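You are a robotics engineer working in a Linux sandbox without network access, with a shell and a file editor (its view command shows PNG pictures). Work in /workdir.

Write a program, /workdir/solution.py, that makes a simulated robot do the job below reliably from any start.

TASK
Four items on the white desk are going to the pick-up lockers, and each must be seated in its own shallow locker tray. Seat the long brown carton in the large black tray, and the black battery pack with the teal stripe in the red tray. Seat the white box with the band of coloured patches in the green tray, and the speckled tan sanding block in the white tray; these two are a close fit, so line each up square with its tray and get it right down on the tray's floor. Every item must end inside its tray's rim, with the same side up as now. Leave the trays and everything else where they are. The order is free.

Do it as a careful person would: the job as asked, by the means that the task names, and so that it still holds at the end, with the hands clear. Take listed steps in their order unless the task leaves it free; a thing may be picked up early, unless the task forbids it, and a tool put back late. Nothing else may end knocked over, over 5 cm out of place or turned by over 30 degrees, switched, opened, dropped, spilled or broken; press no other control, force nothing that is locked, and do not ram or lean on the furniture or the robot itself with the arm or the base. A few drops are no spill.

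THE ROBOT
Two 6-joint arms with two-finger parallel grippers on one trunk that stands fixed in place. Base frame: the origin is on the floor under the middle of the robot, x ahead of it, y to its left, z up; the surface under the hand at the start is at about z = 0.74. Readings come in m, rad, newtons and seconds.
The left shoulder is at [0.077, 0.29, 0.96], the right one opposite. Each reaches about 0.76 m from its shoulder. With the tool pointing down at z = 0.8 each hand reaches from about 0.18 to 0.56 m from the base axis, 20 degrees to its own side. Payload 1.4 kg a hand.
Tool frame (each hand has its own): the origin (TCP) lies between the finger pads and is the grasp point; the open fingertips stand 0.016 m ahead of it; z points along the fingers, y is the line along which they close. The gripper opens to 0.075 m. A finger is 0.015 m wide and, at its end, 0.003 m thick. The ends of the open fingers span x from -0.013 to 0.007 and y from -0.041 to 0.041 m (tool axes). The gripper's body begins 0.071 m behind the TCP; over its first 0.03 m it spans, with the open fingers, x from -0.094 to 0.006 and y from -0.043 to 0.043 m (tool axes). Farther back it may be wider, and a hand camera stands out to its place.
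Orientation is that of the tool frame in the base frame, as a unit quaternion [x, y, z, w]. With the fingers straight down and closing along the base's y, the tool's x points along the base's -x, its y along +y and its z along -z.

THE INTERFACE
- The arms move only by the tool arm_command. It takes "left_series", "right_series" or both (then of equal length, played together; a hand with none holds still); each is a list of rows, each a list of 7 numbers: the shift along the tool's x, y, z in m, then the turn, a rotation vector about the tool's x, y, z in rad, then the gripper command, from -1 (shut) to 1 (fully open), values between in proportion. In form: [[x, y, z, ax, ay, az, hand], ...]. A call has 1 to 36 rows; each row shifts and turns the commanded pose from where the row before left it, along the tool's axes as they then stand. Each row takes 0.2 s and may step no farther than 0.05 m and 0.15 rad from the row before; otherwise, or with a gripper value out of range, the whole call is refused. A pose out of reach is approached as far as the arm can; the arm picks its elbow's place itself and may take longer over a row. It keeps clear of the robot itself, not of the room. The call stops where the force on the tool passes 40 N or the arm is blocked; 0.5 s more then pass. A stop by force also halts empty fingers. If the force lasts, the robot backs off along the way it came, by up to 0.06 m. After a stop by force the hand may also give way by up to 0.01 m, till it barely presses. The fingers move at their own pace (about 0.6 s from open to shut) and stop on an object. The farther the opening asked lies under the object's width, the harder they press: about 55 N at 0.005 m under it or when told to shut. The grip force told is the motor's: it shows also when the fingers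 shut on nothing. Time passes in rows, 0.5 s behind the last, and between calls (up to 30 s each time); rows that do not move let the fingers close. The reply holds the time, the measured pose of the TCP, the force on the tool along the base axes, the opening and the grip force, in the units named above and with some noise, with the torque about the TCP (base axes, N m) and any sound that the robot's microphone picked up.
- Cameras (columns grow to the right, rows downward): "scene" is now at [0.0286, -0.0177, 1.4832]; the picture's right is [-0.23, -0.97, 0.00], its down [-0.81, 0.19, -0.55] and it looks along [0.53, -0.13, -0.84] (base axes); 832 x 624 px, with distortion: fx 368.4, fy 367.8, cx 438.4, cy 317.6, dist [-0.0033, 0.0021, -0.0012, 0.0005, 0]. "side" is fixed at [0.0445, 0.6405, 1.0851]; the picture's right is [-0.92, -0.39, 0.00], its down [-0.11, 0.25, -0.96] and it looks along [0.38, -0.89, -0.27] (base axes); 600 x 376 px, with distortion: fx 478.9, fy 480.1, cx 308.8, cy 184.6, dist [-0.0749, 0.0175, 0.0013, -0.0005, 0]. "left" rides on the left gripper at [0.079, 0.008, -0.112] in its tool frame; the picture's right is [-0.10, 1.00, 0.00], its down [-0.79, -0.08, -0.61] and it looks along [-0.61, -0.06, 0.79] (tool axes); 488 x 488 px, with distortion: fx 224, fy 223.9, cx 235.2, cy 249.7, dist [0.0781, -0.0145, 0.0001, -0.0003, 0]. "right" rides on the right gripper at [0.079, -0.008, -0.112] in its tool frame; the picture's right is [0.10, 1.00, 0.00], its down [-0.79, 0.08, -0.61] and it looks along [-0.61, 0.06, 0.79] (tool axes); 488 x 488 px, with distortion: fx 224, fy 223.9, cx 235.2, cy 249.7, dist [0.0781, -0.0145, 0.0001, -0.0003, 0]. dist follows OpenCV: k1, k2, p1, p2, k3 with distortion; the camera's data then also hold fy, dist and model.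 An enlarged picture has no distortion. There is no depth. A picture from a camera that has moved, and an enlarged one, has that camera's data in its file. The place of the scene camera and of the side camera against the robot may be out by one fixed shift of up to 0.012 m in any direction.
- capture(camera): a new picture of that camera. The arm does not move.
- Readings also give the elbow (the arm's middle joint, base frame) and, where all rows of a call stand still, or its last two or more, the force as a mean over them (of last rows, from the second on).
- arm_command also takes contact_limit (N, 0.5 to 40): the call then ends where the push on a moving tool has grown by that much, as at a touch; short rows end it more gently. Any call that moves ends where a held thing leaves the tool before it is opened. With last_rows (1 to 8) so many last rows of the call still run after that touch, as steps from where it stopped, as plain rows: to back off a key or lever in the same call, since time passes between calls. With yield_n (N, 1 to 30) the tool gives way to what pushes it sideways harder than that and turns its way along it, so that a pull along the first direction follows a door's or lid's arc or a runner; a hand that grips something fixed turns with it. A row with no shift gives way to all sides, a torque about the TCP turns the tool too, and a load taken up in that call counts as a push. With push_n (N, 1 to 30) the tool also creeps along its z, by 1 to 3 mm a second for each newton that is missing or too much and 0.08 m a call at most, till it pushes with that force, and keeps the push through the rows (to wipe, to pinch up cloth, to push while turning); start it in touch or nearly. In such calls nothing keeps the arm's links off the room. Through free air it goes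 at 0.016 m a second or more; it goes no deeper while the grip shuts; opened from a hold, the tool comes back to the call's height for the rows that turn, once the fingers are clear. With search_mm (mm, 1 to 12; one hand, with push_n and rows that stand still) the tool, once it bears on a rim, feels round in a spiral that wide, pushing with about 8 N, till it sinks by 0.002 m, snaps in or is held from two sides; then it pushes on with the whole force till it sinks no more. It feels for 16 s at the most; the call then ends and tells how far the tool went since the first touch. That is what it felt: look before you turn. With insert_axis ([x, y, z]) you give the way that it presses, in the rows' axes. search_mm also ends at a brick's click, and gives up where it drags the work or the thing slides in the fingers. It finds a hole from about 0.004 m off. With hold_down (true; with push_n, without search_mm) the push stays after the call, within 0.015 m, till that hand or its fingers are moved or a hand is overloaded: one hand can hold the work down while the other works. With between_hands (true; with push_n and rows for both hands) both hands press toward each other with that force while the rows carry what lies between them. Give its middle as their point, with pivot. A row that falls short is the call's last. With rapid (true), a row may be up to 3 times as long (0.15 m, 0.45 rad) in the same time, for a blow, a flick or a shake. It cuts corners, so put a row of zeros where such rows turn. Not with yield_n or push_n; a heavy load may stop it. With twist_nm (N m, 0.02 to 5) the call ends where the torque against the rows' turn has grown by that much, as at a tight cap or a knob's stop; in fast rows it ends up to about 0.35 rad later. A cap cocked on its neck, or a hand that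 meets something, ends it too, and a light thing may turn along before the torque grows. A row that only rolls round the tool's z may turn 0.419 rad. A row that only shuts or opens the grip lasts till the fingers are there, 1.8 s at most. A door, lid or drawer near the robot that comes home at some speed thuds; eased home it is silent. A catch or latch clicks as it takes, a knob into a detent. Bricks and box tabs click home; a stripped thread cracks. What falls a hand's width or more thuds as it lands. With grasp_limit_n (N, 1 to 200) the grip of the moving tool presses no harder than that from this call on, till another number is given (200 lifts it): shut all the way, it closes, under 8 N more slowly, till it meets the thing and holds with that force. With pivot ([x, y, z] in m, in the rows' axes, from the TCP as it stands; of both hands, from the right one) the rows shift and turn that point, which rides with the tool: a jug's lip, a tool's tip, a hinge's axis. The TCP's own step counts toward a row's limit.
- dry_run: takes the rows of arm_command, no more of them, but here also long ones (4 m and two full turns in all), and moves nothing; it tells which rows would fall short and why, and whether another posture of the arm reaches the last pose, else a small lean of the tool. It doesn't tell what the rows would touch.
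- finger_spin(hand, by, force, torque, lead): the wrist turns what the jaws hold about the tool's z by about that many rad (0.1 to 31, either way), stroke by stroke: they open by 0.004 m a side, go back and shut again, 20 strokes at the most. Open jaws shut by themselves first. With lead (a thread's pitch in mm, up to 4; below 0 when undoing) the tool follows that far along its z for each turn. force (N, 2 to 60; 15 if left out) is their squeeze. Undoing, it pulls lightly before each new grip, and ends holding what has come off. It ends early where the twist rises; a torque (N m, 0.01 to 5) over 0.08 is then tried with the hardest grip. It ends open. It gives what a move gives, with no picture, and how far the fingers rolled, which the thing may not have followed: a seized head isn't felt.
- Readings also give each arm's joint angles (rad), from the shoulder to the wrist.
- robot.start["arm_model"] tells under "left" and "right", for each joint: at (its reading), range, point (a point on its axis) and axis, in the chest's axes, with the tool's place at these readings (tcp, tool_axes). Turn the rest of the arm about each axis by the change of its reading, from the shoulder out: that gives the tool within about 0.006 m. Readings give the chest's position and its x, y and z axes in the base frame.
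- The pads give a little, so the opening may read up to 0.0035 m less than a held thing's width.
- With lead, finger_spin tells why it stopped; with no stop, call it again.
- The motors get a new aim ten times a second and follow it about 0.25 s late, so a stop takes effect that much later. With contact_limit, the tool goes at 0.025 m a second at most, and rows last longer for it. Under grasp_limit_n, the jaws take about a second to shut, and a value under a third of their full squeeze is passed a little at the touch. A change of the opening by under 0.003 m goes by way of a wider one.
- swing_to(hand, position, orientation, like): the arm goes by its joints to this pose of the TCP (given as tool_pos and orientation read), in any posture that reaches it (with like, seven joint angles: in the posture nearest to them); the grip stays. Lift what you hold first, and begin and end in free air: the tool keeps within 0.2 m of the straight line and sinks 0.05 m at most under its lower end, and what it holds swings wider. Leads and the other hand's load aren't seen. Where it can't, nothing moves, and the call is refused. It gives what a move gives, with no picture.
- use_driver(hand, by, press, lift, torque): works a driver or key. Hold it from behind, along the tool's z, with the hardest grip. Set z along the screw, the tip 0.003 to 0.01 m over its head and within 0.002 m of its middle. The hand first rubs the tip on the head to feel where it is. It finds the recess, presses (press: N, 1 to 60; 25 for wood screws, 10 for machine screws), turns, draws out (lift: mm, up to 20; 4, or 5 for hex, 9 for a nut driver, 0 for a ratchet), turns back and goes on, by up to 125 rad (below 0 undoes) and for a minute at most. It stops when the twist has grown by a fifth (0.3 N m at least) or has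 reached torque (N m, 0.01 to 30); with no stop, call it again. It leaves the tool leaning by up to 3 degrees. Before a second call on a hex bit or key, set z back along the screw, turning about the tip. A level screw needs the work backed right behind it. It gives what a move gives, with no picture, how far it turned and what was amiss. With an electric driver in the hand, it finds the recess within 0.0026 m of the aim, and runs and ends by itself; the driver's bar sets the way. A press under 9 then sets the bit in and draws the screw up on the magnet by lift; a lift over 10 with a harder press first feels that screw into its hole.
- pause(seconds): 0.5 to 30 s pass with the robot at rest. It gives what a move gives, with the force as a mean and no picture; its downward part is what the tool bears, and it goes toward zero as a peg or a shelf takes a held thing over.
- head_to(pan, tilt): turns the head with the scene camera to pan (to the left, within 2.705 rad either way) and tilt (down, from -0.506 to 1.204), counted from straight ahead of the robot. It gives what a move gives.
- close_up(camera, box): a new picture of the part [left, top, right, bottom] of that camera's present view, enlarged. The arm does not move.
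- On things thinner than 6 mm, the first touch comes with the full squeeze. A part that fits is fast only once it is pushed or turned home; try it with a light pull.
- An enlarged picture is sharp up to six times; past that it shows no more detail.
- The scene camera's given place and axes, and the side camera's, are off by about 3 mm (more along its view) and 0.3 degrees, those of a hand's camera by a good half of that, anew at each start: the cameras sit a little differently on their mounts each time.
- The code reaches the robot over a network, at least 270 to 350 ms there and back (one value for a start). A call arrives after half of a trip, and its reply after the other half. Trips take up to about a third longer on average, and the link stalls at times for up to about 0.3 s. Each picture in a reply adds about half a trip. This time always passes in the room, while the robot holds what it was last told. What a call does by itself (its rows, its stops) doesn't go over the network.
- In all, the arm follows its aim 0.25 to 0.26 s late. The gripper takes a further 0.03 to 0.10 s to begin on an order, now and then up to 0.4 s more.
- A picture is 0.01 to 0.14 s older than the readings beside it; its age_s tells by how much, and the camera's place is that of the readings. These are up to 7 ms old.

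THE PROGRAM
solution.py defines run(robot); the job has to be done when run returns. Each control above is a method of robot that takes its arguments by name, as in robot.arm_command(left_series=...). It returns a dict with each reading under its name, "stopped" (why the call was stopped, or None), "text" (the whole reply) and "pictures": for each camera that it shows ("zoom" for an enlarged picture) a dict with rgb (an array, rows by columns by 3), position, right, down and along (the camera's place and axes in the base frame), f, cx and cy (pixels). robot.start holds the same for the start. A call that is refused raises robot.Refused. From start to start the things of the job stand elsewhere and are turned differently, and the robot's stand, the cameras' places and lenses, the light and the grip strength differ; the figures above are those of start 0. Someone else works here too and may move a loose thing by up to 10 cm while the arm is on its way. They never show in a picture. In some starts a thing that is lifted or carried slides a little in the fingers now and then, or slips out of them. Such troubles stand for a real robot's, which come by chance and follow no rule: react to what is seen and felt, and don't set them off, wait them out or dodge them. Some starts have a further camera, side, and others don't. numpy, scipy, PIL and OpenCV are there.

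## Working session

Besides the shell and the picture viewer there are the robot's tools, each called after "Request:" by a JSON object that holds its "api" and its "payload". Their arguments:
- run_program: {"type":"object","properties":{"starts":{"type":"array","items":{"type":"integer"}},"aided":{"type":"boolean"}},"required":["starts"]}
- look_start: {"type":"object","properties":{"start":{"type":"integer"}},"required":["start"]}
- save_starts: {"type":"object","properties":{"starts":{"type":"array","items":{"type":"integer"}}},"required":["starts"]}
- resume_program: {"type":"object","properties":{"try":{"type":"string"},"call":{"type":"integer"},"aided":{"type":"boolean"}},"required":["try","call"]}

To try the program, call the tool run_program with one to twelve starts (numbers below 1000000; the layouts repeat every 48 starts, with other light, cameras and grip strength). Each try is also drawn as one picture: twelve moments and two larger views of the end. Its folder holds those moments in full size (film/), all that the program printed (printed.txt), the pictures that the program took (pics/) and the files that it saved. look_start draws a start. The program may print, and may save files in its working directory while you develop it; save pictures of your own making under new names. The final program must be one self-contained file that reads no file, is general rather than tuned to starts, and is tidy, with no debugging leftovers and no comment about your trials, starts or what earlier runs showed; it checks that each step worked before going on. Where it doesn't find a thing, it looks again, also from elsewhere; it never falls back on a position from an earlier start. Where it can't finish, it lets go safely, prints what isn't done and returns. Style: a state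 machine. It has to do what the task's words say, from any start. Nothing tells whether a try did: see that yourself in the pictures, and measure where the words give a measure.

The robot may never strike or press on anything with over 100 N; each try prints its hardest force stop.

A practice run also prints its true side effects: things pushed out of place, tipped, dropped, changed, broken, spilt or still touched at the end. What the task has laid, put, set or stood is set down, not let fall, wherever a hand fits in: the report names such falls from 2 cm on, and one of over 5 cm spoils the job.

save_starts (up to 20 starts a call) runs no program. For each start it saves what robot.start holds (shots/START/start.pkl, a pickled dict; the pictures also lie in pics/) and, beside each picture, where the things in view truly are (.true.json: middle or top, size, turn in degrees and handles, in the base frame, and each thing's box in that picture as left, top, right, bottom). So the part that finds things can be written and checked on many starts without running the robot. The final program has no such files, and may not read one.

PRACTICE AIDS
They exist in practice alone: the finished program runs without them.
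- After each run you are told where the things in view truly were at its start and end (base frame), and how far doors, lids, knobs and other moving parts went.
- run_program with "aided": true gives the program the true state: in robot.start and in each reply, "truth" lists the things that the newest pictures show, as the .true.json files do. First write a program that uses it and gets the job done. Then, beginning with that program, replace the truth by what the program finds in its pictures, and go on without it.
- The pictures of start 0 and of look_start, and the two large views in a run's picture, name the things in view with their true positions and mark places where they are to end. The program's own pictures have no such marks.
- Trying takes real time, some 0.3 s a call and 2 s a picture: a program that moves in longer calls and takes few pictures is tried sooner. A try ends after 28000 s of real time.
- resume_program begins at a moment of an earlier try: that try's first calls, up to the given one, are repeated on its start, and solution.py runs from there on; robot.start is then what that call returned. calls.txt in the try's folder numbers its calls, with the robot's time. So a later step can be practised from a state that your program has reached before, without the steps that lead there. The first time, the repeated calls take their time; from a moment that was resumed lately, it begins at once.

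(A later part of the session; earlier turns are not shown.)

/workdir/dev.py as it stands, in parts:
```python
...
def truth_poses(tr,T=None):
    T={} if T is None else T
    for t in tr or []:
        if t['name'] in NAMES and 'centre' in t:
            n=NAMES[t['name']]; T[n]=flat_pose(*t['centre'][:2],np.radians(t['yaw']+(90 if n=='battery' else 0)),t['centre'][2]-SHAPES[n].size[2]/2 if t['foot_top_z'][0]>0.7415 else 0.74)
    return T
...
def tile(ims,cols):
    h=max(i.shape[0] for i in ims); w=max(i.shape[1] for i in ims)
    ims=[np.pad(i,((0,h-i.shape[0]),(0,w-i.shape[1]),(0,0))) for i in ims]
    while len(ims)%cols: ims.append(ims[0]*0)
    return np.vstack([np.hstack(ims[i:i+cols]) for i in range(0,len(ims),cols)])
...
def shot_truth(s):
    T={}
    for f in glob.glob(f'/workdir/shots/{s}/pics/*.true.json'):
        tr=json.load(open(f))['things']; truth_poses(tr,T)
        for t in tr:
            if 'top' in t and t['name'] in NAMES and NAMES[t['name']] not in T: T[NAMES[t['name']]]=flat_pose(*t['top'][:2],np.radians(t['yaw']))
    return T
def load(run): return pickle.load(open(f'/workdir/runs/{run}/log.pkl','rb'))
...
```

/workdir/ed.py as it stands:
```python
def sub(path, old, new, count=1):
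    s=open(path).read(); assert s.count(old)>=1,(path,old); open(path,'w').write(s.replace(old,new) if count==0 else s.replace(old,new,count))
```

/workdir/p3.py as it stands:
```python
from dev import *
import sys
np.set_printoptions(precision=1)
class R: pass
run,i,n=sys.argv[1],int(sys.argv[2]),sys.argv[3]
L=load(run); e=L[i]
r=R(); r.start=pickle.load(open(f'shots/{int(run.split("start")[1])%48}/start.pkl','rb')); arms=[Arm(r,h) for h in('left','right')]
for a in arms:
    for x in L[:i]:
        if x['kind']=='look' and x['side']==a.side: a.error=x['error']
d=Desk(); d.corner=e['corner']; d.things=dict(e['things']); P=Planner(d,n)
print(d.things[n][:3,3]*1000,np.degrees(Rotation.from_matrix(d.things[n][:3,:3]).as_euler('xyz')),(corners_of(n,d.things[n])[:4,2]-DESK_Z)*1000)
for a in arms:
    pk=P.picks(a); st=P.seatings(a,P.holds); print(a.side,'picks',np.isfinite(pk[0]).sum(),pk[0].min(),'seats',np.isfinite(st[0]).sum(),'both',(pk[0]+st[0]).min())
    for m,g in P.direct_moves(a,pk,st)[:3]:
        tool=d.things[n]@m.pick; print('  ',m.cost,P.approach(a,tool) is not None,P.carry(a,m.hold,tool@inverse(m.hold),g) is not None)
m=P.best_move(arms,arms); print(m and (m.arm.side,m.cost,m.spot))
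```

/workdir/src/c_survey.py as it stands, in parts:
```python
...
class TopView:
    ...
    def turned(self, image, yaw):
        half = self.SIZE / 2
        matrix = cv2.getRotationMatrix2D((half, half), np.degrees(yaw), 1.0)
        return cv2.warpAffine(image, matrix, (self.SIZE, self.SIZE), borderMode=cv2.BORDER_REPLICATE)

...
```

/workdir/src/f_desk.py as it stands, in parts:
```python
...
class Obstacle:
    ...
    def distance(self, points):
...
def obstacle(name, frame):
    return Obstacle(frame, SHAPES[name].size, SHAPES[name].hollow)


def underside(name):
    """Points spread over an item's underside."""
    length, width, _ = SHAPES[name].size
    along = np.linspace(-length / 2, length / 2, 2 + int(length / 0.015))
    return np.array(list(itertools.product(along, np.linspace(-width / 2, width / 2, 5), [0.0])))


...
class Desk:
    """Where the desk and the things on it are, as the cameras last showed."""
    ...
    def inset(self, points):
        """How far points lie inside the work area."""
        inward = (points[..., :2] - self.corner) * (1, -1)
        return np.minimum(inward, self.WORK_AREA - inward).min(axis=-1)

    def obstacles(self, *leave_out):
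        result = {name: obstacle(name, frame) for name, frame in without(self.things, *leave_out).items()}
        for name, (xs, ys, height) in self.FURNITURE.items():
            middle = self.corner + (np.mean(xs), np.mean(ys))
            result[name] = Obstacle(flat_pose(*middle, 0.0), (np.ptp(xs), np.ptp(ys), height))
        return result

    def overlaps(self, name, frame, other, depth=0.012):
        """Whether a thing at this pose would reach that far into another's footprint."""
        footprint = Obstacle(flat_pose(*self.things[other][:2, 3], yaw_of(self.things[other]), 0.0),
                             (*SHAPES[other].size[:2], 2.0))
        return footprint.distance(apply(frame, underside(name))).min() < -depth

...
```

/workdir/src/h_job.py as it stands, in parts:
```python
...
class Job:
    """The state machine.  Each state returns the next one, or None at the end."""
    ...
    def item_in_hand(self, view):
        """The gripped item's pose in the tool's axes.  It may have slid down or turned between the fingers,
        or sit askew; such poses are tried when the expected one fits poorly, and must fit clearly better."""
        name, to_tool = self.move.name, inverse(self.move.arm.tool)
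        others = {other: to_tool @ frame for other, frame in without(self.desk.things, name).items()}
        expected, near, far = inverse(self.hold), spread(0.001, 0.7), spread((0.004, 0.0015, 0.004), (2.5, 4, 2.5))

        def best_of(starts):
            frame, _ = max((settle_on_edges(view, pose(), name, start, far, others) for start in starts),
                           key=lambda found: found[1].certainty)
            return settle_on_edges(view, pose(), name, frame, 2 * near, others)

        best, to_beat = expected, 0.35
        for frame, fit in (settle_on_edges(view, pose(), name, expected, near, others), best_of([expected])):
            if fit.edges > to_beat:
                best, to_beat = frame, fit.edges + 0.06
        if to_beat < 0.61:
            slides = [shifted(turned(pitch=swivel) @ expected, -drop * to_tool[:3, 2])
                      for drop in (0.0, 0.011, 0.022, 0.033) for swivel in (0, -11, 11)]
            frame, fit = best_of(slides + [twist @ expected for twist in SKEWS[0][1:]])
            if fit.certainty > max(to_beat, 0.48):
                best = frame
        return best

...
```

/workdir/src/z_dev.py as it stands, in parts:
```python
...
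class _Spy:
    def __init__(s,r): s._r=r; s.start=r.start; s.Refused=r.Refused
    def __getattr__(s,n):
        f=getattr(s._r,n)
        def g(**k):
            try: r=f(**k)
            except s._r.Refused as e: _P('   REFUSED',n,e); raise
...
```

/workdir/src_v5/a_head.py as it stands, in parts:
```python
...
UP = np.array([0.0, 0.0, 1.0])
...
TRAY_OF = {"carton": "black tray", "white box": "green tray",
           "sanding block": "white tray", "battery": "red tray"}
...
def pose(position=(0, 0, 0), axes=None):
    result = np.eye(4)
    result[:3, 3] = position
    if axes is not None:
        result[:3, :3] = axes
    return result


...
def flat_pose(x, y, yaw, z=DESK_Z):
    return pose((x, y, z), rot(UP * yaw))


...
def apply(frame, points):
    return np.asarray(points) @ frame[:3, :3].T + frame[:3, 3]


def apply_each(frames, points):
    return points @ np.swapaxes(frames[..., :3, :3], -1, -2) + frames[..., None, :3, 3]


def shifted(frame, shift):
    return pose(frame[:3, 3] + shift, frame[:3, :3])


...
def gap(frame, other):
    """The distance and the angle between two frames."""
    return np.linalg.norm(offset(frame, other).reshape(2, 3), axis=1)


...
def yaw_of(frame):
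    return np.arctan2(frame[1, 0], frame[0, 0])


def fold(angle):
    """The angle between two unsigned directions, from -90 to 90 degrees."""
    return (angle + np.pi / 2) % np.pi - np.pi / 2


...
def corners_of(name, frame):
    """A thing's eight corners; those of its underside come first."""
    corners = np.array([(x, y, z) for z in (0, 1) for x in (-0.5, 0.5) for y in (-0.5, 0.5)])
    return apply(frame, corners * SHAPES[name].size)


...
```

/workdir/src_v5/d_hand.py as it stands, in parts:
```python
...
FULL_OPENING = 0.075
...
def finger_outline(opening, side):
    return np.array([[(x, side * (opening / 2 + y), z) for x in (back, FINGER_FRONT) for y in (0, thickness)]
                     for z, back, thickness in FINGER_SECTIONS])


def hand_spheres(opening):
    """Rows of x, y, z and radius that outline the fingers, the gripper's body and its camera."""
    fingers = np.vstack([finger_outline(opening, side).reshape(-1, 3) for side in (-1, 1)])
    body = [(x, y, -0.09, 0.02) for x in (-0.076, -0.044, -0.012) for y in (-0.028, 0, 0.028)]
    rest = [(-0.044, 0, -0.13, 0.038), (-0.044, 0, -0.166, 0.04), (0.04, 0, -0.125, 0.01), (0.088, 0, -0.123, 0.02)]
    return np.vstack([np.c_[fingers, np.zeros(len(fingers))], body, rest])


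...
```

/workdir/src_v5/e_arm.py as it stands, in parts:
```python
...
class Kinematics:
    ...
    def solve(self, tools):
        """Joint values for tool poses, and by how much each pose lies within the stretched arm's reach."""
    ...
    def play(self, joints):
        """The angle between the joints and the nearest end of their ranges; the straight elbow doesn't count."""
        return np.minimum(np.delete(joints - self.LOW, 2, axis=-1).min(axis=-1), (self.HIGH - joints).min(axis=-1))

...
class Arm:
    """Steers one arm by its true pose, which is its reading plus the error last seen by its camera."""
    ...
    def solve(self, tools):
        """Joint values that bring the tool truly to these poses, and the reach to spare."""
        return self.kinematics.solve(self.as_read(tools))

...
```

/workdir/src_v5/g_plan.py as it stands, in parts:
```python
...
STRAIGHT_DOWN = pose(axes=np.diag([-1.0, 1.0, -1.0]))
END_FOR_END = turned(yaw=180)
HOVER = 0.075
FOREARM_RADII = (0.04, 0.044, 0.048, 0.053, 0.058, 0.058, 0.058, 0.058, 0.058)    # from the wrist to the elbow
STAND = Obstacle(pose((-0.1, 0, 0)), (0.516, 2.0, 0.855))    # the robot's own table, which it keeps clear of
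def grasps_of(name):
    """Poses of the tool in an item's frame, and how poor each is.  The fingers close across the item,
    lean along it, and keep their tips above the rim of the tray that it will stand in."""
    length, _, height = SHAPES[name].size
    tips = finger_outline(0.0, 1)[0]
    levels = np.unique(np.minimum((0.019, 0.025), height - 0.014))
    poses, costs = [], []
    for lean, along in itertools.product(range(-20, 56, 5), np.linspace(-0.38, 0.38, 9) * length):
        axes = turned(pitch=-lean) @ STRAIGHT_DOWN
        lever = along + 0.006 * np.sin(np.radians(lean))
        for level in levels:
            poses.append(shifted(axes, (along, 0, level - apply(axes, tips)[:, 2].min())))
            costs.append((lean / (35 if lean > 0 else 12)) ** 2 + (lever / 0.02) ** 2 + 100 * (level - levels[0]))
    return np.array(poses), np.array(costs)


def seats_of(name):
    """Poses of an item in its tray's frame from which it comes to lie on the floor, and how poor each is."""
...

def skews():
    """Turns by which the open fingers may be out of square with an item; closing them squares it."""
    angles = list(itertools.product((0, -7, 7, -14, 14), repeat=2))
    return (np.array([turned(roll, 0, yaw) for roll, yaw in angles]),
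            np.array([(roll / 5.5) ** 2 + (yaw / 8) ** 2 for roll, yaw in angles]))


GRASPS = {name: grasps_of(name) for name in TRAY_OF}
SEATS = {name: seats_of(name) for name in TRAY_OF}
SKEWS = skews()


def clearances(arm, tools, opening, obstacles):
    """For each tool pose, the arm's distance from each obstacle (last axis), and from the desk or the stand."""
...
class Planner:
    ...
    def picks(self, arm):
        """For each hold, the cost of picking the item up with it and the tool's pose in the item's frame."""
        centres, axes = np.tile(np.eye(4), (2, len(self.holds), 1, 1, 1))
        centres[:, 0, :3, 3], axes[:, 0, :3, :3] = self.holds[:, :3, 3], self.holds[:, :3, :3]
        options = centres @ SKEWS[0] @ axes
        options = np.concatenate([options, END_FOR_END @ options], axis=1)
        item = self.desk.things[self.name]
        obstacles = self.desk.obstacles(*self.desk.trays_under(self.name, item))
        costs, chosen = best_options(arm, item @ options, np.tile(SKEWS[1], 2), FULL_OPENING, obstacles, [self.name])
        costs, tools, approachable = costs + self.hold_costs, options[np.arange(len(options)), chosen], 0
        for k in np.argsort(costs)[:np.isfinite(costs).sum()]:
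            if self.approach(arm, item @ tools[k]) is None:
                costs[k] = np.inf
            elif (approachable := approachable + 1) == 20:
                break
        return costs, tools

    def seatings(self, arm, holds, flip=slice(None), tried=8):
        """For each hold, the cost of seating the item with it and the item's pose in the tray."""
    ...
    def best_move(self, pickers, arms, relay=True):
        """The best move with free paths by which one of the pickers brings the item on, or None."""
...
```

View /workdir/runs/017_start30/film/07_687s.png

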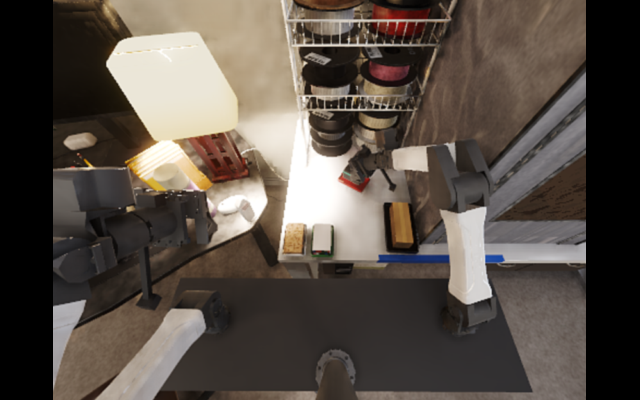

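```bash
cd /workdir && export OMP_NUM_THREADS=1 OPENBLAS_NUM_THREADS=1 && sed -i 's/shots\/{int(run.split("start")\[1\])%48}/shots\/{int(run.split("start")[1])%48%20}/' p3.py && python p3.py 017_start31 41 battery; cat > f3.py <<'E'
from dev import *
np.set_printoptions(precision=1)
rows=[]
for d in sorted(glob.glob('runs/01[2367]*/moves.pkl')):
    run=d.split('/')[1]
    for m in pickle.load(open(d,'rb')):
        rows.append((abs(np.degrees(m['c1']-m['q1'])[0]),run,m['t'],m['side'],m['held'],m['F']))
x=np.array([r[0] for r in rows]); print(len(x),np.percentile(x,[50,90,99]))
for r in sorted(rows,reverse=True):
    if r[0]>0.8 and r[1] not in('017_start30','012_start9'): print('%.1f'%r[0],*r[1:])
E
python f3.py | head -70
```

```text
[678.1 216.9 740. ] [ -0.   0. -91.] [-0. -0. -0. -0.]
left picks 0 inf seats 64 both inf
   inf True False
   inf True False
   inf True False
right picks 0 inf seats 0 both inf
   inf False False
   inf False False
   inf False False
None
3304 [0.2 0.6 5.9]
3.8 013_start1 336.5 right True [-6.4, 9.9, 0.6]
3.6 017_start28 626.6 right False [0.8, 0.9, 1.3]
3.3 013_start1 433.4 left False [0.8, -0.7, -0.2]
3.2 013_start1 548.8 left False [-0.6, -0.4, -0.1]
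2.8 017_start28 404.7 right False [-0.6, 1.3, 0.9]
2.7 013_start1 511.8 left False [0.6, -0.1, -1.7]
2.6 013_start1 1076.8 left False [0.3, -0.5, -1.0]
2.5 017_start28 522.9 right False [0.4, 2.2, -1.6]
2.5 013_start1 400.3 left False [0.5, -1.9, 0.7]
2.4 017_start68 233.0 left False [1.1, -3.3, -1.2]
2.4 017_start68 8.6 left False [0.6, -2.8, 0.8]
2.3 013_start1 260.4 left False [0.4, -2.1, 0.5]
2.1 013_start17 451.3 left False [-0.5, -0.8, 1.7]
2.1 013_start1 333.0 right True [-4.9, 6.0, -0.5]
2.1 013_start7 545.1 right False [-0.4, 0.7, 1.3]
1.9 013_start1 161.8 left False [-0.2, -1.6, -0.7]
1.9 013_start15 365.5 right False [0.0, -0.5, -0.5]
1.8 012_start4 471.5 left False [-0.1, 0.3, 0.9]
1.7 016_start20 702.9 left False [0.9, -2.3, 1.8]
1.7 013_start17 7.8 left False [0.7, -1.3, 1.5]
1.7 013_start1 1010.6 left False [0.8, -1.3, 1.3]
1.6 016_start20 365.2 right False [0.5, 2.1, -0.5]
1.6 013_start19 688.4 right False [0.2, 1.2, 1.8]
1.6 017_start28 216.7 right False [0.2, 2.2, 0.7]
1.6 013_start18 355.8 right False [0.0, 0.7, -3.1]
1.6 013_start17 130.8 left False [-0.2, -1.5, 1.1]
1.6 012_start1 204.6 right False [-0.5, 2.0, -0.6]
1.5 017_start26 471.5 left False [-1.1, -1.0, 0.6]
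1.5 013_start14 461.9 left False [-1.4, -1.4, 0.2]
1.5 012_start19 354.8 right False [0.0, -0.2, 0.4]
1.5 012_start1 486.4 left False [0.2, -1.9, -0.1]
1.5 013_start19 386.9 left False [0.0, -2.5, -2.2]
1.4 013_start15 267.3 left False [0.0, 1.2, 0.9]
1.4 016_start20 148.6 right False [-0.4, -1.4, 1.9]
1.4 017_start27 485.2 left False [1.0, -1.0, -0.5]
1.3 016_start21 404.2 right False [-1.2, 1.2, 1.1]
1.3 012_start2 17.1 right False [-0.4, -1.5, 0.6]
1.3 012_start6 352.9 right False [-0.6, 1.4, 1.4]
1.3 012_start19 117.3 right False [0.3, 1.4, 1.1]
1.2 016_start21 16.5 right False [-0.6, 0.1, -0.4]
1.2 013_start1 1150.4 left False [-0.1, -1.7, -1.9]
1.2 012_start1 888.9 left False [-0.7, -2.3, -0.8]
1.2 016_start20 566.8 left False [0.3, -2.1, -1.1]
1.2 012_start1 762.1 left False [0.7, -2.4, 1.3]
1.2 013_start19 573.7 right False [0.0, 0.8, 0.6]
1.2 016_start24 419.8 right False [0.1, 0.0, 0.4]
1.1 012_start1 157.6 left False [0.2, -1.3, 1.6]
1.1 017_start27 110.2 left False [0.0, -0.9, 0.6]
1.1 013_start1 951.6 left False [0.6, -2.5, 1.0]
1.1 017_start31 16.5 right False [0.2, 0.7, 0.4]
1.1 013_start1 329.3 right True [-3.9, 1.6, 0.2]
1.0 012_start2 459.4 right False [-0.4, 0.0, -2.1]
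1.0 012_start6 265.0 right False [0.6, 1.6, 0.9]
1.0 017_start29 50.0 left False [-0.2, -2.2, 0.1]
1.0 013_start19 481.7 left False [0.0, -2.5, 1.8]
1.0 016_start25 120.8 left False [-2.0, -1.8, 0.9]
1.0 013_start15 509.1 right False [-1.3, 2.4, 0.1]
1.0 013_start1 1038.0 left False [3.0, -2.6, 0.4]
1.0 013_start18 219.1 left False [0.5, -2.2, -2.7]
1.0 012_start19 548.7 right False [0.1, 0.1, 1.3]
1.0 012_start16 392.6 left False [1.6, -0.4, -0.2]
0.9 016_start20 131.5 left False [0.1, -1.9, 1.2]
0.9 012_start13 174.1 left False [-0.4, -2.3, -1.4]
0.9 013_start14 325.6 right False [-0.8, 1.3, -0.4]
0.9 013_start1 1104.0 left False [2.7, -2.4, -0.2]
0.9 017_start26 351.1 left False [-1.2, 0.4, 1.5]
0.9 016_start22 110.2 left False [-0.8, -1.2, 0.1]
0.9 016_start20 853.7 left False [1.0, -2.2, -0.9]
0.9 012_start1 796.4 left False [0.3, -1.4, 1.6]
```

```bash
cd /workdir && export OMP_NUM_THREADS=1 OPENBLAS_NUM_THREADS=1 && cat > f4.py <<'E'
from dev import *
import sys
np.set_printoptions(precision=1)
class R: pass
r=R(); r.start=pickle.load(open('shots/13/start.pkl','rb')); a=Arm(r,'left')
L=load('017_start31'); e=L[41]
for x in L:
    if x['kind']=='look' and x['side']=='left': a.error=x['error']
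print(a.kinematics.base,a.error*1000)
d=Desk(); d.corner=e['corner']; d.things=dict(e['things']); n='battery'; item=d.things[n]
for x in glob.glob('runs/01*/log.pkl'):
    LL=pickle.load(open(x,'rb')); T=truth_poses(LL[0]['truth'])
    if 'battery' in T and 'red tray' in T and int(x.split('start')[1].split('/')[0])<48:
        o=''
        for nn in('battery','red tray'):
            for by in(0.31,-0.31):
                v=T[nn][:2,3]-(a.kinematics.base[0],by); o+=f' | {np.linalg.norm(v)*1000:.0f} {np.degrees(fold(yaw_of(T[nn])-np.arctan2(v[1],v[0]))):.0f}'
        print(x.split('/')[1],T['battery'][:2,3]*1000,o)
ob=d.obstacles(); tips=finger_outline(FULL_OPENING,1)[0]
for roll in(0,7,14,21,28):
  for yaw in(0,14,21,28,35,42):
    P=[];K=[]
    for lean,al,lat,lev,flip,sr,sy in itertools.product(range(-30,61,10),np.arange(-0.05,0.021,0.01),(-0.008,-0.004,0,0.004,0.008),(0.025,0.035,0.042),(0,180),(-1,1),(-1,1)):
        P.append(item@turned(yaw=flip)@pose((al,lat,lev))@turned(roll*sr,0,yaw*sy)@turned(pitch=-lean)@STRAIGHT_DOWN); K.append((lean,al*1000,lat*1000,lev*1000,flip,sr,sy))
    P=np.array(P); j,sp=a.solve(P); ok=np.flatnonzero((sp>-0.03)&(a.kinematics.play(j)>0.05))
    if not len(ok): continue
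    ap,ab=clearances(a,P[ok],FULL_OPENING,ob); good=ok[(ap.min(1)>0.002)&(ab>0.003)]
    if len(good): k=good[sp[good].argmax()]; print(roll,yaw,'spare',round(sp[k]*1000),np.array(K[k]))
E
python f4.py
```

```text
[0.1 0.3 1. ] [ -2.1  -3.5  -4.6  50.4  33.  -29.6]
7 14 spare -29 [-10.   0.   0.  35. 180.  -1.   1.]
7 21 spare -27 [ 50.  20.   0.  42. 180.  -1.  -1.]
7 28 spare -16 [ 60. -30.   8.  42. 180.  -1.  -1.]
14 0 spare -13 [-10. -40.   8.  42. 180.  -1.  -1.]
14 14 spare 1 [-20. -40.  -4.  42. 180.  -1.   1.]
14 21 spare 2 [ 40.  20.   4.  42. 180.  -1.  -1.]
14 28 spare 8 [ 50. -30.   8.  35. 180.  -1.  -1.]
21 0 spare 14 [-10. -40.   8.  42. 180.  -1.  -1.]
21 14 spare 21 [-10. -50.   0.  42. 180.  -1.   1.]
21 21 spare 25 [ 30.  20.   4.  42. 180.  -1.  -1.]
21 28 spare 44 [ 60.  20.   4.  42. 180.  -1.  -1.]
28 0 spare 43 [  0.  20.   8.  42. 180.  -1.  -1.]
28 14 spare 51 [-20. -40.   0.  42. 180.  -1.   1.]
28 21 spare 48 [-20. -50.   0.  42.   0.   1.  -1.]
```

```bash
cd /workdir && export OMP_NUM_THREADS=1 OPENBLAS_NUM_THREADS=1 && cat > lay.py <<'E'
from dev import *
import re
np.set_printoptions(precision=0)
# collects the first map of every layout that was run or shown
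lay={}
nominal={0:(0,0),1:(.05,.05),2:(.05,.05),3:(.05,.1),4:(.05,0),5:(.1,0),6:(0,0),7:(.05,0),8:(.05,0),9:(.05,.05),10:(.05,0),11:(.1,.05),12:(.05,.05),13:(0,.05),14:(.05,.05),15:(0,0),16:(.05,.05),17:(.05,0),18:(0,0),19:(.05,0)}
for s in range(20): lay[s]=(np.array([.242,.151])+nominal[s],shot_truth(s))
for run in ['017_start68']+[f'016_start{s}' for s in range(21,26)]+[f'017_start{s}' for s in range(26,32)]:
    L=load(run); e=[x for x in L[:3] if x['kind']=='search'][-1]; lay[int(run.split('start')[1])%48]=(e['corner'],e['things'])
pickle.dump(lay,open('layouts.pkl','wb'))
for s,(c,T) in sorted(lay.items()):
    o=''
    for nn in('battery','red tray'):
        o+=f'   {nn} {T[nn][:2,3]*1000}'
        for by in(0.31,-0.31):
            v=T[nn][:2,3]-(0.077,by); o+=f' | {np.linalg.norm(v)*1000:.0f} {np.degrees(fold(yaw_of(T[nn])-np.arctan2(v[1],v[0]))):4.0f}'
    print(f'{s:2d}',(c-(.242,.151))*1000,o)
E
python lay.py
```

```text
 0 [0. 0.]    battery [627.  47.] | 610   33 | 656  -26   red tray [ 575. -229.] | 734   30 | 505  -26
 1 [50. 50.]    battery [691.  40.] | 671   32 | 707  -22   red tray [570. -70.] | 622  -52 | 548   64
 2 [50. 50.]    battery [694.  29.] | 678   67 | 704   14   red tray [679. -84.] | 719   24 | 643  -30
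 3 [ 50. 100.]    battery [552.   7.] | 563  -58 | 571   55   red tray [673. -16.] | 679  -18 | 665  -73
 4 [50.  0.]    battery [640.  10.] | 638   28 | 648  -30   red tray [ 616. -124.] | 692  -29 | 570  -87
 5 [100.   0.]    battery [737. -89.] | 771   88 | 696   38   red tray [ 602. -132.] | 686   59 | 554    0
 6 [0. 0.]    battery [583.  67.] | 561   24 | 631  -39   red tray [601. -71.] | 648   54 | 576   -7
 7 [50.  0.]    battery [ 675. -126.] | 740  -56 | 626   71   red tray [ 570. -120.] | 654  -49 | 528   69
 8 [50.  0.]    battery [645.  76.] | 614  -27 | 687  -83   red tray [ 662. -178.] | 762   32 | 600  -21
 9 [50. 50.]    battery [678.  70.] | 647   53 | 711   -1   red tray [672. -96.] | 720   71 | 632   17
10 [50.  0.]    battery [699.  44.] | 676    0 | 716  -53   red tray [ 629. -227.] | 770   34 | 558  -19
11 [100.  50.]    battery [697.  35.] | 678  -30 | 710  -83   red tray [ 629. -137.] | 710  -57 | 578   67
12 [50. 50.]    battery [637. 138.] | 586  -70 | 717   54   red tray [662. -92.] | 710   46 | 624   -8
13 [ 0. 50.]    battery [599. -25.] | 620  -82 | 595   36   red tray [ 557. -130.] | 651   39 | 513  -25
14 [50. 50.]    battery [668.  58.] | 642   16 | 696  -39   red tray [657. -60.] | 688  -23 | 632  -79
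15 [0. 0.]    battery [593.  78.] | 566   33 | 646  -28   red tray [ 584. -198.] | 718  -36 | 519   87
16 [50. 50.]    battery [693.  25.] | 679  -32 | 701  -86   red tray [678. -93.] | 724   49 | 639   -5
17 [50.  0.]    battery [673.  90.] | 635    0 | 718  -54   red tray [ 597. -187.] | 719  -42 | 534   81
18 [0. 0.]    battery [591.  68.] | 568  -59 | 638   60   red tray [ 610. -136.] | 695   28 | 561  -30
19 [50.  0.]    battery [685. -58.] | 711    4 | 658  -50   red tray [ 610. -197.] | 736   58 | 545    2
20 [54.  5.]    battery [651.  -1.] | 653  -62 | 652   61   red tray [ 647. -161.] | 739  -59 | 589   67
21 [ 48. 105.]    battery [640. 116.] | 595   19 | 706  -38   red tray [633.   1.] | 636   69 | 637   10
22 [42. 49.]    battery [655.  73.] | 625  -25 | 694  -81   red tray [644. -94.] | 697   77 | 607   20
23 [54. 59.]    battery [665.  45.] | 645   33 | 687  -22   red tray [633. -90.] | 685   68 | 598   11
24 [42.  1.]    battery [663. -40.] | 683   -1 | 646  -57   red tray [ 624. -177.] | 732   52 | 563   -4
25 [48. 49.]    battery [679. 112.] | 633  -46 | 735   81   red tray [642. -63.] | 677    6 | 617  -51
26 [42. 97.]    battery [636. 185.] | 573  -44 | 747   82   red tray [611. -33.] | 635  -10 | 601  -70
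27 [ 8. 53.]    battery [629. 140.] | 578   78 | 712   21   red tray [ 621. -123.] | 696  -47 | 575   76
28 [ 6. -1.]    battery [613.  76.] | 585  -81 | 661   39   red tray [ 542. -223.] | 707   66 | 472    6
29 [-2. 59.]    battery [562. 165.] | 507   82 | 679   21   red tray [604. -19.] | 621   38 | 602  -23
30 [ 8. 47.]    battery [608.  79.] | 579   34 | 658  -26   red tray [601. -85.] | 656  -85 | 570   35
31 [94. 97.]    battery [678. 217.] | 608  -82 | 799   48   red tray [689. -38.] | 704  -23 | 669  -77
```

```bash
cd /workdir && export OMP_NUM_THREADS=1 OPENBLAS_NUM_THREADS=1 && cat > mc.py <<'E'
from dev import *
import sys
np.set_printoptions(precision=0)
class R: pass
lay=pickle.load(open('layouts.pkl','rb'))
r=R(); r.start=pickle.load(open('shots/13/start.pkl','rb')); arms=[Arm(r,h) for h in('left','right')]
rng=np.random.default_rng(int(sys.argv[1])); bad=0; N=0; t0=time.time(); costs=[]
def free(d,n,f): return all(not d.overlaps(n,f,o,-0.012) for o in d.things if o!=n) and d.inset(corners_of(n,f)).min()>-0.012 and all(o.distance(apply(f,underside(n))+UP*0.005).min()>0.005 for k,o in d.obstacles().items() if k in Desk.FURNITURE)
for s,(c,T) in sorted(lay.items()):
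  for rep in range(int(sys.argv[2])):
    d=Desk(); d.corner=c; d.things=dict(T)
    for n in('white box','sanding block','carton'): d.things[n]=shifted(T[TRAY_OF[n]],UP*0.004)
    for n in('battery','red tray'):
        for _ in range(50):
            f=flat_pose(*(T[n][:2,3]+rng.normal(size=2)*0.012),rng.uniform(0,np.pi))
            if free(d,n,f): d.things[n]=f; break
    n='battery'; o=''; start=d.things[n]; tot=0
    for leg in range(3):
        P=Planner(d,n); m=P.best_move(arms,arms,relay=leg==0)
        if m is None:
            o+=f' NONE picks {[int(np.isfinite(P.picks(a)[0]).sum()) for a in arms]} seats {[int(np.isfinite(P.seatings(a,P.holds)[0]).sum()) for a in arms]}'; break
        z=m.hold[:3,2]; sk=np.degrees(min(gap(m.pick,m.hold)[1],gap(END_FOR_END@m.pick,m.hold)[1]))
        o+=f' {m.arm.side[0]}{np.degrees(np.arctan2(z[0],-z[2])):.0f}/{m.hold[0,3]*1000:.0f}/s{sk:.0f}/r{m.arm.solve(d.things[n]@m.pick)[1]*1000:.0f} c{m.cost:.0f}'; tot=max(tot,m.cost)
        if m.spot is None: break
        d.things[n]=m.spot; o+=' >'
    N+=1; bad+=m is None; costs.append(tot)
    if m is None or tot>28:
        g=''
        for f in(start,d.things['red tray']):
            g+=f'  {f[:2,3]*1000}'
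            for by in(0.31,-0.31):
                v=f[:2,3]-(0.077,by); g+=f' | {np.linalg.norm(v)*1000:.0f} {np.degrees(fold(yaw_of(f)-np.arctan2(v[1],v[0]))):4.0f}'
        print(s,g,o,flush=True)
print('failed',bad,'of',N,f'{(time.time()-t0)/N:.1f}s each',np.percentile(costs,[50,75,90]))
E
(timeout 570 python mc.py 1 2 > mc1.txt &); timeout 570 python mc.py 2 2 > mc2.txt; sleep 20; cat mc1.txt mc2.txt
```

```text
2   [702.  23.] | 688  -73 | 708   55  [681. -83.] | 720    7 | 645  -47  NONE picks [0, 0] seats [30, 114]
5   [731. -86.] | 765   -4 | 692  -54  [ 582. -129.] | 669  -52 | 537   67  r55/-30/s20/r9 c37 > r25/-8/s0/r172 c4
5   [733. -99.] | 773  -42 | 690   88  [ 605. -121.] | 682   25 | 561  -34  NONE picks [0, 0] seats [82, 204]
11   [717.  21.] | 702  -85 | 720   43  [ 603. -137.] | 691  -15 | 554  -73  NONE picks [0, 0] seats [73, 288]
12   [640. 131.] | 590  -47 | 715   77  [661. -91.] | 708  -55 | 624   70  l45/0/s7/r35 c29 > r45/-8/s0/r123 c16
31   [679. 215.] | 609   37 | 798  -13  [692. -42.] | 709  -65 | 671   62  NONE picks [108, 0] seats [0, 0]
failed 4 of 64 1.4s each [12. 17. 21.]
1   [687.  30.] | 671  -79 | 699   47  [569. -63.] | 618  -20 | 550  -84  r55/-30/s20/r13 c33
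2   [682.  38.] | 663  -71 | 698   55  [ 659. -105.] | 715   54 | 617   -1  NONE picks [0, 0] seats [6, 127]
5   [ 724. -107.] | 770  -59 | 678   71  [ 616. -131.] | 697   28 | 568  -30  NONE picks [0, 0] seats [65, 192]
5   [737. -98.] | 776  -37 | 693  -87  [ 623. -128.] | 700   46 | 576  -11  NONE picks [0, 0] seats [48, 169]
7   [683. -97.] | 730  -45 | 642   82  [565. -98.] | 635   73 | 532   10  NONE picks [0, 0] seats [114, 208]
11   [693.  38.] | 673   67 | 708   14  [ 637. -138.] | 717  -39 | 586   85  r55/-30/s7/r17 c32 > l55/-30/s0/r57 c16
12   [648. 146.] | 594  -47 | 731   79  [650. -88.] | 698  -52 | 614   72  l50/15/s7/r37 c30 > r45/0/s0/r106 c15
16   [702.  19.] | 689  -77 | 706   51  [689. -98.] | 736   22 | 648  -31  NONE picks [0, 0] seats [15, 113]
17   [663.  75.] | 631  -76 | 701   49  [ 605. -201.] | 735  -84 | 539   40  l55/30/s20/r7 c35 > r30/0/s0/r128 c3
24   [666. -53.] | 692  -51 | 643   74  [ 621. -190.] | 739  -72 | 557   53  l55/-30/s20/r14 c35 > r30/0/s0/r68 c5
25   [684. 132.] | 633  -82 | 751   46  [638. -60.] | 672  -62 | 614   60  NONE picks [0, 0] seats [32, 235]
failed 6 of 64 1.5s each [14. 18. 27.]
```

```bash
cd /workdir && export OMP_NUM_THREADS=1 OPENBLAS_NUM_THREADS=1 && cp -r src src_v6 && cat > f5.py <<'E'
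from dev import *
import sys
np.set_printoptions(precision=0)
class R: pass
r=R(); r.start=pickle.load(open('shots/13/start.pkl','rb')); a=Arm(r,'right'); n='battery'; base=a.kinematics.base
# the farthest item centre that can be gripped, by angle off the radial direction and by allowed skews
for rolls,yaws,leans in(((0,7,14),(0,7,14),55),((0,7,14,21),(0,7,14,21),55),((0,7,14,21),(0,7,14,21,28),55),((0,7,14,21),(0,7,14,21,28),65),((0,7,14,21,28),(0,7,14,21,28,35),65)):
  P=[];K=[]
  for lean,al,lev,roll,yaw,sr,sy,lat in itertools.product(range(0,leans+1,5),np.linspace(-.38,.38,9)*.08,(0.019,0.025),rolls,yaws,(-1,1),(-1,1),(-0.004,0,0.004)):
        axes=turned(pitch=-lean)@STRAIGHT_DOWN; z=lev-apply(axes,finger_outline(0,1)[0])[:,2].min()
        P.append(pose((al,lat,z))@turned(roll*sr,0,yaw*sy)@axes); K.append((lean,al*1000,lat*1000,lev*1000,roll*sr,yaw*sy))
  P=np.array(P); K=np.array(K); sph=hand_spheres(FULL_OPENING); pts=apply_each(P,sph[:,:3])
  ok=((obstacle(n,pose()).distance(pts)-sph[:,3]).min(1)>0.002)&((pts[...,2]-sph[:,3]).min(1)>0.003); P=P[ok]; K=K[ok]; o=''
  for ang in(0,30,45,60,75,90):
    for D in np.arange(0.78,0.5,-0.005):
        item=flat_pose(base[0]+D,base[1],np.radians(ang)); j,sp=a.solve(item@P); g=(sp>0.008)&(a.kinematics.play(j)>0.05)
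        if g.any(): o+=f' {ang}:{D*1000:.0f}{K[g][sp[g].argmax()].astype(int).tolist()}'; break
  print(rolls[-1],yaws[-1],leans,o)
E
python f5.py
```

```text
14 14 55  0:735[55, -30, 0, 25, -14, 14] 30:730[55, -30, 4, 25, -14, -14] 45:720[55, -30, 4, 25, -14, -14] 60:695[55, -30, 4, 25, -14, -14] 75:650[55, -22, 4, 19, -14, -14] 90:610[40, 30, 4, 25, -14, -14]
21 21 55  0:740[55, -30, 0, 25, -21, 21] 30:735[55, -30, 4, 25, -21, -7] 45:730[55, -30, 4, 25, -21, -14] 60:710[55, -30, 4, 25, -21, -14] 75:680[55, 30, 4, 25, -21, -21] 90:655[55, 30, 4, 25, -21, -21]
21 28 55  0:740[55, -30, 0, 25, -21, 21] 30:735[55, -30, 4, 25, -21, -7] 45:730[55, -30, 4, 25, -21, -14] 60:710[55, -30, 4, 25, -21, -14] 75:690[55, 22, 4, 25, -21, -28] 90:675[55, 30, 4, 25, -21, -28]
21 28 65  0:750[60, -30, 0, 25, -21, 21] 30:750[60, -30, 4, 25, -21, -14] 45:740[60, -30, 4, 25, -21, -14] 60:715[60, -30, 4, 25, -21, -14] 75:690[55, 22, 4, 25, -21, -28] 90:675[55, 30, 4, 25, -21, -28]
28 35 65  0:750[60, -30, 4, 25, -28, 14] 30:750[60, -30, 4, 25, -28, 0] 45:740[60, -30, 4, 25, -21, -14] 60:715[60, -30, 4, 25, -21, -14] 75:710[60, 30, 0, 25, -28, -35] 90:700[60, 30, 0, 25, -28, -35]
```

```bash
cd /workdir && export OMP_NUM_THREADS=1 OPENBLAS_NUM_THREADS=1 && cat > e1.py <<'E'
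from ed import sub
g='src/g_plan.py'
sub(g,'FOREARM_RADII = (0.04, 0.044, 0.048, 0.053, 0.058, 0.058, 0.058, 0.058, 0.058)    # from the wrist to the elbow','FOREARM_RADII = (0.04, 0.044, 0.048, 0.053, 0.06, 0.064, 0.069, 0.076, 0.076)    # from the wrist to the elbow')
sub(g,'range(-20, 56, 5)','range(-20, 61, 5)')
sub(g,'''def skews():
    """Turns by which the open fingers may be out of square with an item; closing them squares it."""
    angles = list(itertools.product((0, -7, 7, -14, 14), repeat=2))
    return (np.array([turned(roll, 0, yaw) for roll, yaw in angles]),
            np.array([(roll / 5.5) ** 2 + (yaw / 8) ** 2 for roll, yaw in angles]))


GRASPS = {name: grasps_of(name) for name in TRAY_OF}
SEATS = {name: seats_of(name) for name in TRAY_OF}
SKEWS = skews()
''','''def picks_of(name):
    """For each grasp, poses of the open fingers round the item, and how poor each is.  For the sake of reach
    they may be out of square with it; closing them squares it."""
    grasps = GRASPS[name][0][:, None]
    rolls, yaws = np.array(list(itertools.product(range(-21, 22, 7), range(-28, 29, 7)))).T
    poses = np.array([turned(roll, 0, yaw) for roll, yaw in zip(rolls, yaws)]) @ grasps
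    poses[..., :3, 3] = grasps[..., :3, 3]
    fingers = [apply_each(poses, finger_outline(FULL_OPENING, side).reshape(-1, 3)) for side in (-1, 1)]
    first, second = (obstacle(name, pose()).distance(points).min(axis=-1) for points in fingers)
    poses[..., :3, 3] += poses[..., :3, 1] * (first - second)[..., None] / 2
    costs = np.where(first + second > 0.004, (rolls / 5.5) ** 2 + (yaws / 8) ** 2, np.inf)
    return np.concatenate([poses, END_FOR_END @ poses], axis=1), np.tile(costs, 2)


GRASPS = {name: grasps_of(name) for name in TRAY_OF}
PICKS = {name: picks_of(name) for name in TRAY_OF}
SEATS = {name: seats_of(name) for name in TRAY_OF}
''')
sub(g,'''        centres, axes = np.tile(np.eye(4), (2, len(self.holds), 1, 1, 1))
        centres[:, 0, :3, 3], axes[:, 0, :3, :3] = self.holds[:, :3, 3], self.holds[:, :3, :3]
        options = centres @ SKEWS[0] @ axes
        options = np.concatenate([options, END_FOR_END @ options], axis=1)
        item = self.desk.things[self.name]
''','''        (options, costs), item = PICKS[self.name], self.desk.things[self.name]
''')
sub(g,'np.tile(SKEWS[1], 2), FULL_OPENING','costs, FULL_OPENING')
sub('src/h_job.py','''            frame, fit = best_of(slides + [twist @ expected for twist in SKEWS[0][1:]])
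''','''            twists = [turned(roll, 0, yaw) @ expected for roll, yaw in itertools.product(range(-14, 15, 7), repeat=2)]
            frame, fit = best_of(slides + twists)
''')
E
python e1.py; python -c "
import time;t=time.time()
from dev import *
print(time.time()-t,{n:np.isfinite(PICKS[n][1]).mean() for n in PICKS})"; (timeout 500 python mc.py 1 2 > mc1.txt &); timeout 500 python mc.py 2 2 > mc2.txt; sleep 15; cat mc1.txt mc2.txt
```

```text
0.624030351638794 {'carton': np.float64(0.4243178752982675), 'white box': np.float64(0.49310094408133626), 'sanding block': np.float64(0.5362589480236539), 'battery': np.float64(0.6633468202095653)}
2   [702.  23.] | 688  -73 | 708   55  [681. -83.] | 720    7 | 645  -47  r60/-30/s25/r12 c28
5   [731. -86.] | 765   -4 | 692  -54  [ 582. -129.] | 669  -52 | 537   67  r50/-30/s25/r9 c30
5   [733. -99.] | 773  -42 | 690   88  [ 605. -121.] | 682   25 | 561  -34  NONE picks [0, 0] seats [100, 222]
10   [685.  54.] | 660   76 | 709   22  [ 616. -238.] | 769  -64 | 544   63  r55/-30/s7/r10 c29 > r10/8/s0/r64 c10
11   [717.  21.] | 702  -85 | 720   43  [ 603. -137.] | 691  -15 | 554  -73  r60/-30/s22/r7 c33
12   [640. 131.] | 590  -47 | 715   77  [661. -91.] | 708  -55 | 624   70  l45/0/s7/r35 c35 > r45/8/s0/r98 c22
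31   [679. 215.] | 609   37 | 798  -13  [692. -42.] | 709  -65 | 671   62  NONE picks [155, 0] seats [0, 0]
failed 2 of 64 1.6s each [13. 19. 24.]
1   [687.  30.] | 671  -79 | 699   47  [569. -63.] | 618  -20 | 550  -84  r60/-23/s16/r10 c29
2   [682.  38.] | 663  -71 | 698   55  [ 659. -105.] | 715   54 | 617   -1  r50/-30/s25/r9 c30
5   [ 724. -107.] | 770  -59 | 678   71  [ 616. -131.] | 697   28 | 568  -30  r60/-30/s29/r5 c37
5   [737. -98.] | 776  -37 | 693  -87  [ 623. -128.] | 700   46 | 576  -11  NONE picks [0, 0] seats [60, 187]
7   [683. -97.] | 730  -45 | 642   82  [565. -98.] | 635   73 | 532   10  r55/30/s31/r13 c31
11   [693.  38.] | 673   67 | 708   14  [ 637. -138.] | 717  -39 | 586   85  l60/-30/s22/r9 c30
12   [648. 146.] | 594  -47 | 731   79  [650. -88.] | 698  -52 | 614   72  l50/15/s7/r36 c32 > l55/-30/s0/r124 c18
16   [702.  19.] | 689  -77 | 706   51  [689. -98.] | 736   22 | 648  -31  r55/-30/s25/r10 c28
17   [663.  75.] | 631  -76 | 701   49  [ 605. -201.] | 735  -84 | 539   40  r55/-30/s20/r11 c31 > r30/0/s0/r64 c4
20   [668.   6.] | 665  -73 | 670   52  [ 656. -151.] | 740  -53 | 600   73  r50/-15/s20/r16 c30
24   [666. -53.] | 692  -51 | 643   74  [ 621. -190.] | 739  -72 | 557   53  l60/-30/s16/r13 c29 > r30/0/s0/r68 c5
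25   [684. 132.] | 633  -82 | 751   46  [638. -60.] | 672  -62 | 614   60  l55/30/s25/r8 c46 > r40/-8/s0/r150 c11
failed 1 of 64 1.6s each [15. 22. 30.]
```

```bash
cd /workdir && cat >> src/z_dev.py <<'E'
ONLY=('battery',)
if ONLY: Job.ORDER=ONLY
E
./build.sh; tail -4 runs/017_start31/calls.txt | cut -c1-200
```

```text
1862 solution.py
219 316.2 s close_up
220 322.0 s arm_command
221 323.2 s pause
222 323.5 s close_up
```

Request:
{"api": "resume_program", "payload": {"try": "017_start31", "call": 222, "aided": true}}

```text
start 31: the program ran to its end; ended at 324 s after 0 calls; force stops 0; side effects: none; picture: runs/018_start31/film.png
truly, at the start (base frame, m): small carton middle [0.506, -0.033, 0.766], turned -8.0 degrees; scrap tray top [0.546, -0.188, 0.744], turned 177.0 degrees; box of colour swatches middle [0.571, 0.099, 0.762], turned 159.0 degrees; pass tray top [0.409, 0.093, 0.744], turned -173.0 degrees; sanding block middle [0.572, 0.209, 0.755], turned -175.0 degrees; bearing tray top [0.404, 0.209, 0.744], turned 17.0 degrees; battery pack middle [0.678, 0.221, 0.765], turned -1.0 degrees; reject tray top [0.688, -0.033, 0.744], turned -53.0 degrees; bearing tray middle [0.404, 0.209, 0.748], turned 17.0 degrees; pass tray middle [0.409, 0.093, 0.748], turned -173.0 degrees; printed feather ornament middle [0.517, 0.377, 0.804], turned -30.0 degrees; computer mouse middle [0.565, 0.45, 0.763], turned -65.0 degrees; hair spray can cap middle [0.535, 0.55, 0.963], turned -82.0 degrees; scrap tray middle [0.546, -0.188, 0.75], turned 177.0 degrees; hair spray can middle [0.535, 0.55, 0.855], turned -82.0 degrees; reject tray middle [0.688, -0.033, 0.748], turned -53.0 degrees
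truly, at the end (base frame, m): small carton middle [0.543, -0.19, 0.77], turned -3.0 degrees; scrap tray top [0.546, -0.188, 0.744], turned 177.0 degrees; box of colour swatches middle [0.406, 0.093, 0.766], turned -173.0 degrees; pass tray top [0.409, 0.093, 0.744], turned -173.0 degrees; sanding block middle [0.406, 0.211, 0.759], turned -163.0 degrees; bearing tray top [0.405, 0.209, 0.744], turned 17.0 degrees; battery pack middle [0.678, 0.221, 0.765], turned -1.0 degrees; reject tray top [0.688, -0.033, 0.744], turned -53.0 degrees; left tent flap middle [0.411, -0.527, 1.138], turned to 0.0 degrees (shut 0.0, open 88.0); bearing tray middle [0.405, 0.209, 0.748], turned 17.0 degrees; printed feather ornament middle [0.517, 0.377, 0.804], turned -30.0 degrees; left tent hem middle [0.411, -0.528, 0.78], turned to 0.0 degrees (shut 0.0, open 88.0); hair spray can cap middle [0.535, 0.55, 0.963], turned -82.0 degrees; pass tray middle [0.409, 0.093, 0.748], turned -173.0 degrees
truly, parts that move: left tent flap turns from 0 (shut) to 88 (open) degrees: 0 at the start, 0 to 0 on the way, 0 at the end; left tent hem turns from 0 (shut) to 88 (open) degrees: 0 at the start, 0 to 0 on the way, 0 at the end; table lamp switch turns from -19 (shut) to 19 (open) degrees: 19 at the start, 19 to 19 on the way, 19 at the end; computer tower power button slides from 0 (shut) to 3 (open) mm: -0 at the start, -0 to -0 on the way, -0 at the end
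Traceback (most recent call last):
  File "solution.py", line 1857, in run
    try: Job(_Spy(robot)).run()
         ~~~^^^^^^^^^^^^^
  File "solution.py", line 1358, in __init__
    self.arms = [Arm(robot, side) for side in ("left", "right")]
                 ~~~^^^^^^^^^^^^^
  File "solution.py", line 752, in __init__
    self.mount = inverse(self.reading) @ View(robot.start["pictures"][side]).camera
                                              ~~~~~~~~~~~~~~~~~~~~~~~^^^^^^
KeyError: 'left'
```

```bash
cd /workdir && python - <<'E'
from ed import sub
sub('src/z_dev.py','''    def __init__(s,r): s._r=r; s.start=r.start; s.Refused=r.Refused
''','''    def __init__(s,r):
        s._r=r; s.start=r.start; s.Refused=r.Refused
        if 'left' not in s.start.get('pictures',{}):
            r.pause(seconds=1.0); a,b=r.capture(camera='left'),r.capture(camera='right'); s.start={**r.start,**r.pause(seconds=0.5),'pictures':{**a['pictures'],**b['pictures']}}
''')
E
./build.sh
```

```text
1865 solution.py
```

Request:
{"api": "resume_program", "payload": {"try": "017_start31", "call": 222, "aided": true}}

```text
start 31: the program ran to its end; ended at 925 s after 363 calls; force stops 0; side effects: none; picture: runs/019_start31/film.png
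truly, at the start (base frame, m): small carton middle [0.506, -0.033, 0.766], turned -8.0 degrees; scrap tray top [0.546, -0.188, 0.744], turned 177.0 degrees; box of colour swatches middle [0.571, 0.099, 0.762], turned 159.0 degrees; pass tray top [0.409, 0.093, 0.744], turned -173.0 degrees; sanding block middle [0.572, 0.209, 0.755], turned -175.0 degrees; bearing tray top [0.404, 0.209, 0.744], turned 17.0 degrees; battery pack middle [0.678, 0.221, 0.765], turned -1.0 degrees; reject tray top [0.688, -0.033, 0.744], turned -53.0 degrees; bearing tray middle [0.404, 0.209, 0.748], turned 17.0 degrees; pass tray middle [0.409, 0.093, 0.748], turned -173.0 degrees; printed feather ornament middle [0.517, 0.377, 0.804], turned -30.0 degrees; computer mouse middle [0.565, 0.45, 0.763], turned -65.0 degrees; hair spray can cap middle [0.535, 0.55, 0.963], turned -82.0 degrees; scrap tray middle [0.546, -0.188, 0.75], turned 177.0 degrees; hair spray can middle [0.535, 0.55, 0.855], turned -82.0 degrees; reject tray middle [0.688, -0.033, 0.748], turned -53.0 degrees
truly, at the end (base frame, m): small carton middle [0.543, -0.19, 0.77], turned -3.0 degrees; scrap tray top [0.546, -0.188, 0.744], turned 177.0 degrees; box of colour swatches middle [0.406, 0.093, 0.766], turned -173.0 degrees; pass tray top [0.409, 0.093, 0.744], turned -173.0 degrees; sanding block middle [0.406, 0.211, 0.759], turned -163.0 degrees; bearing tray top [0.405, 0.209, 0.744], turned 17.0 degrees; battery pack middle [0.685, -0.033, 0.769], turned -144.0 degrees; reject tray top [0.688, -0.034, 0.744], turned -53.0 degrees; left tent flap middle [0.411, -0.527, 1.138], turned to 0.0 degrees (shut 0.0, open 88.0); bearing tray middle [0.405, 0.209, 0.748], turned 17.0 degrees; left tent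 left zip middle [0.401, -0.308, 1.413], slid to 0.0 (shut 0.0, open 0.637); printed feather ornament middle [0.517, 0.377, 0.804], turned -30.0 degrees; left tent hem middle [0.411, -0.528, 0.78], turned to 0.0 degrees (shut 0.0, open 88.0); hair spray can cap middle [0.535, 0.55, 0.963], turned -82.0 degrees; pass tray middle [0.409, 0.093, 0.748], turned -173.0 degrees
truly, parts that move: left tent flap turns from 0 (shut) to 88 (open) degrees: 0 at the start, 0 to 0 on the way, 0 at the end; left tent hem turns from 0 (shut) to 88 (open) degrees: 0 at the start, 0 to 0 on the way, 0 at the end; left tent left zip slides from 0 (shut) to 637 (open) mm: 0 at the start, 0 to 0 on the way, 0 at the end; table lamp switch turns from -19 (shut) to 19 (open) degrees: 19 at the start, 19 to 19 on the way, 19 at the end
All four items are seated.
```

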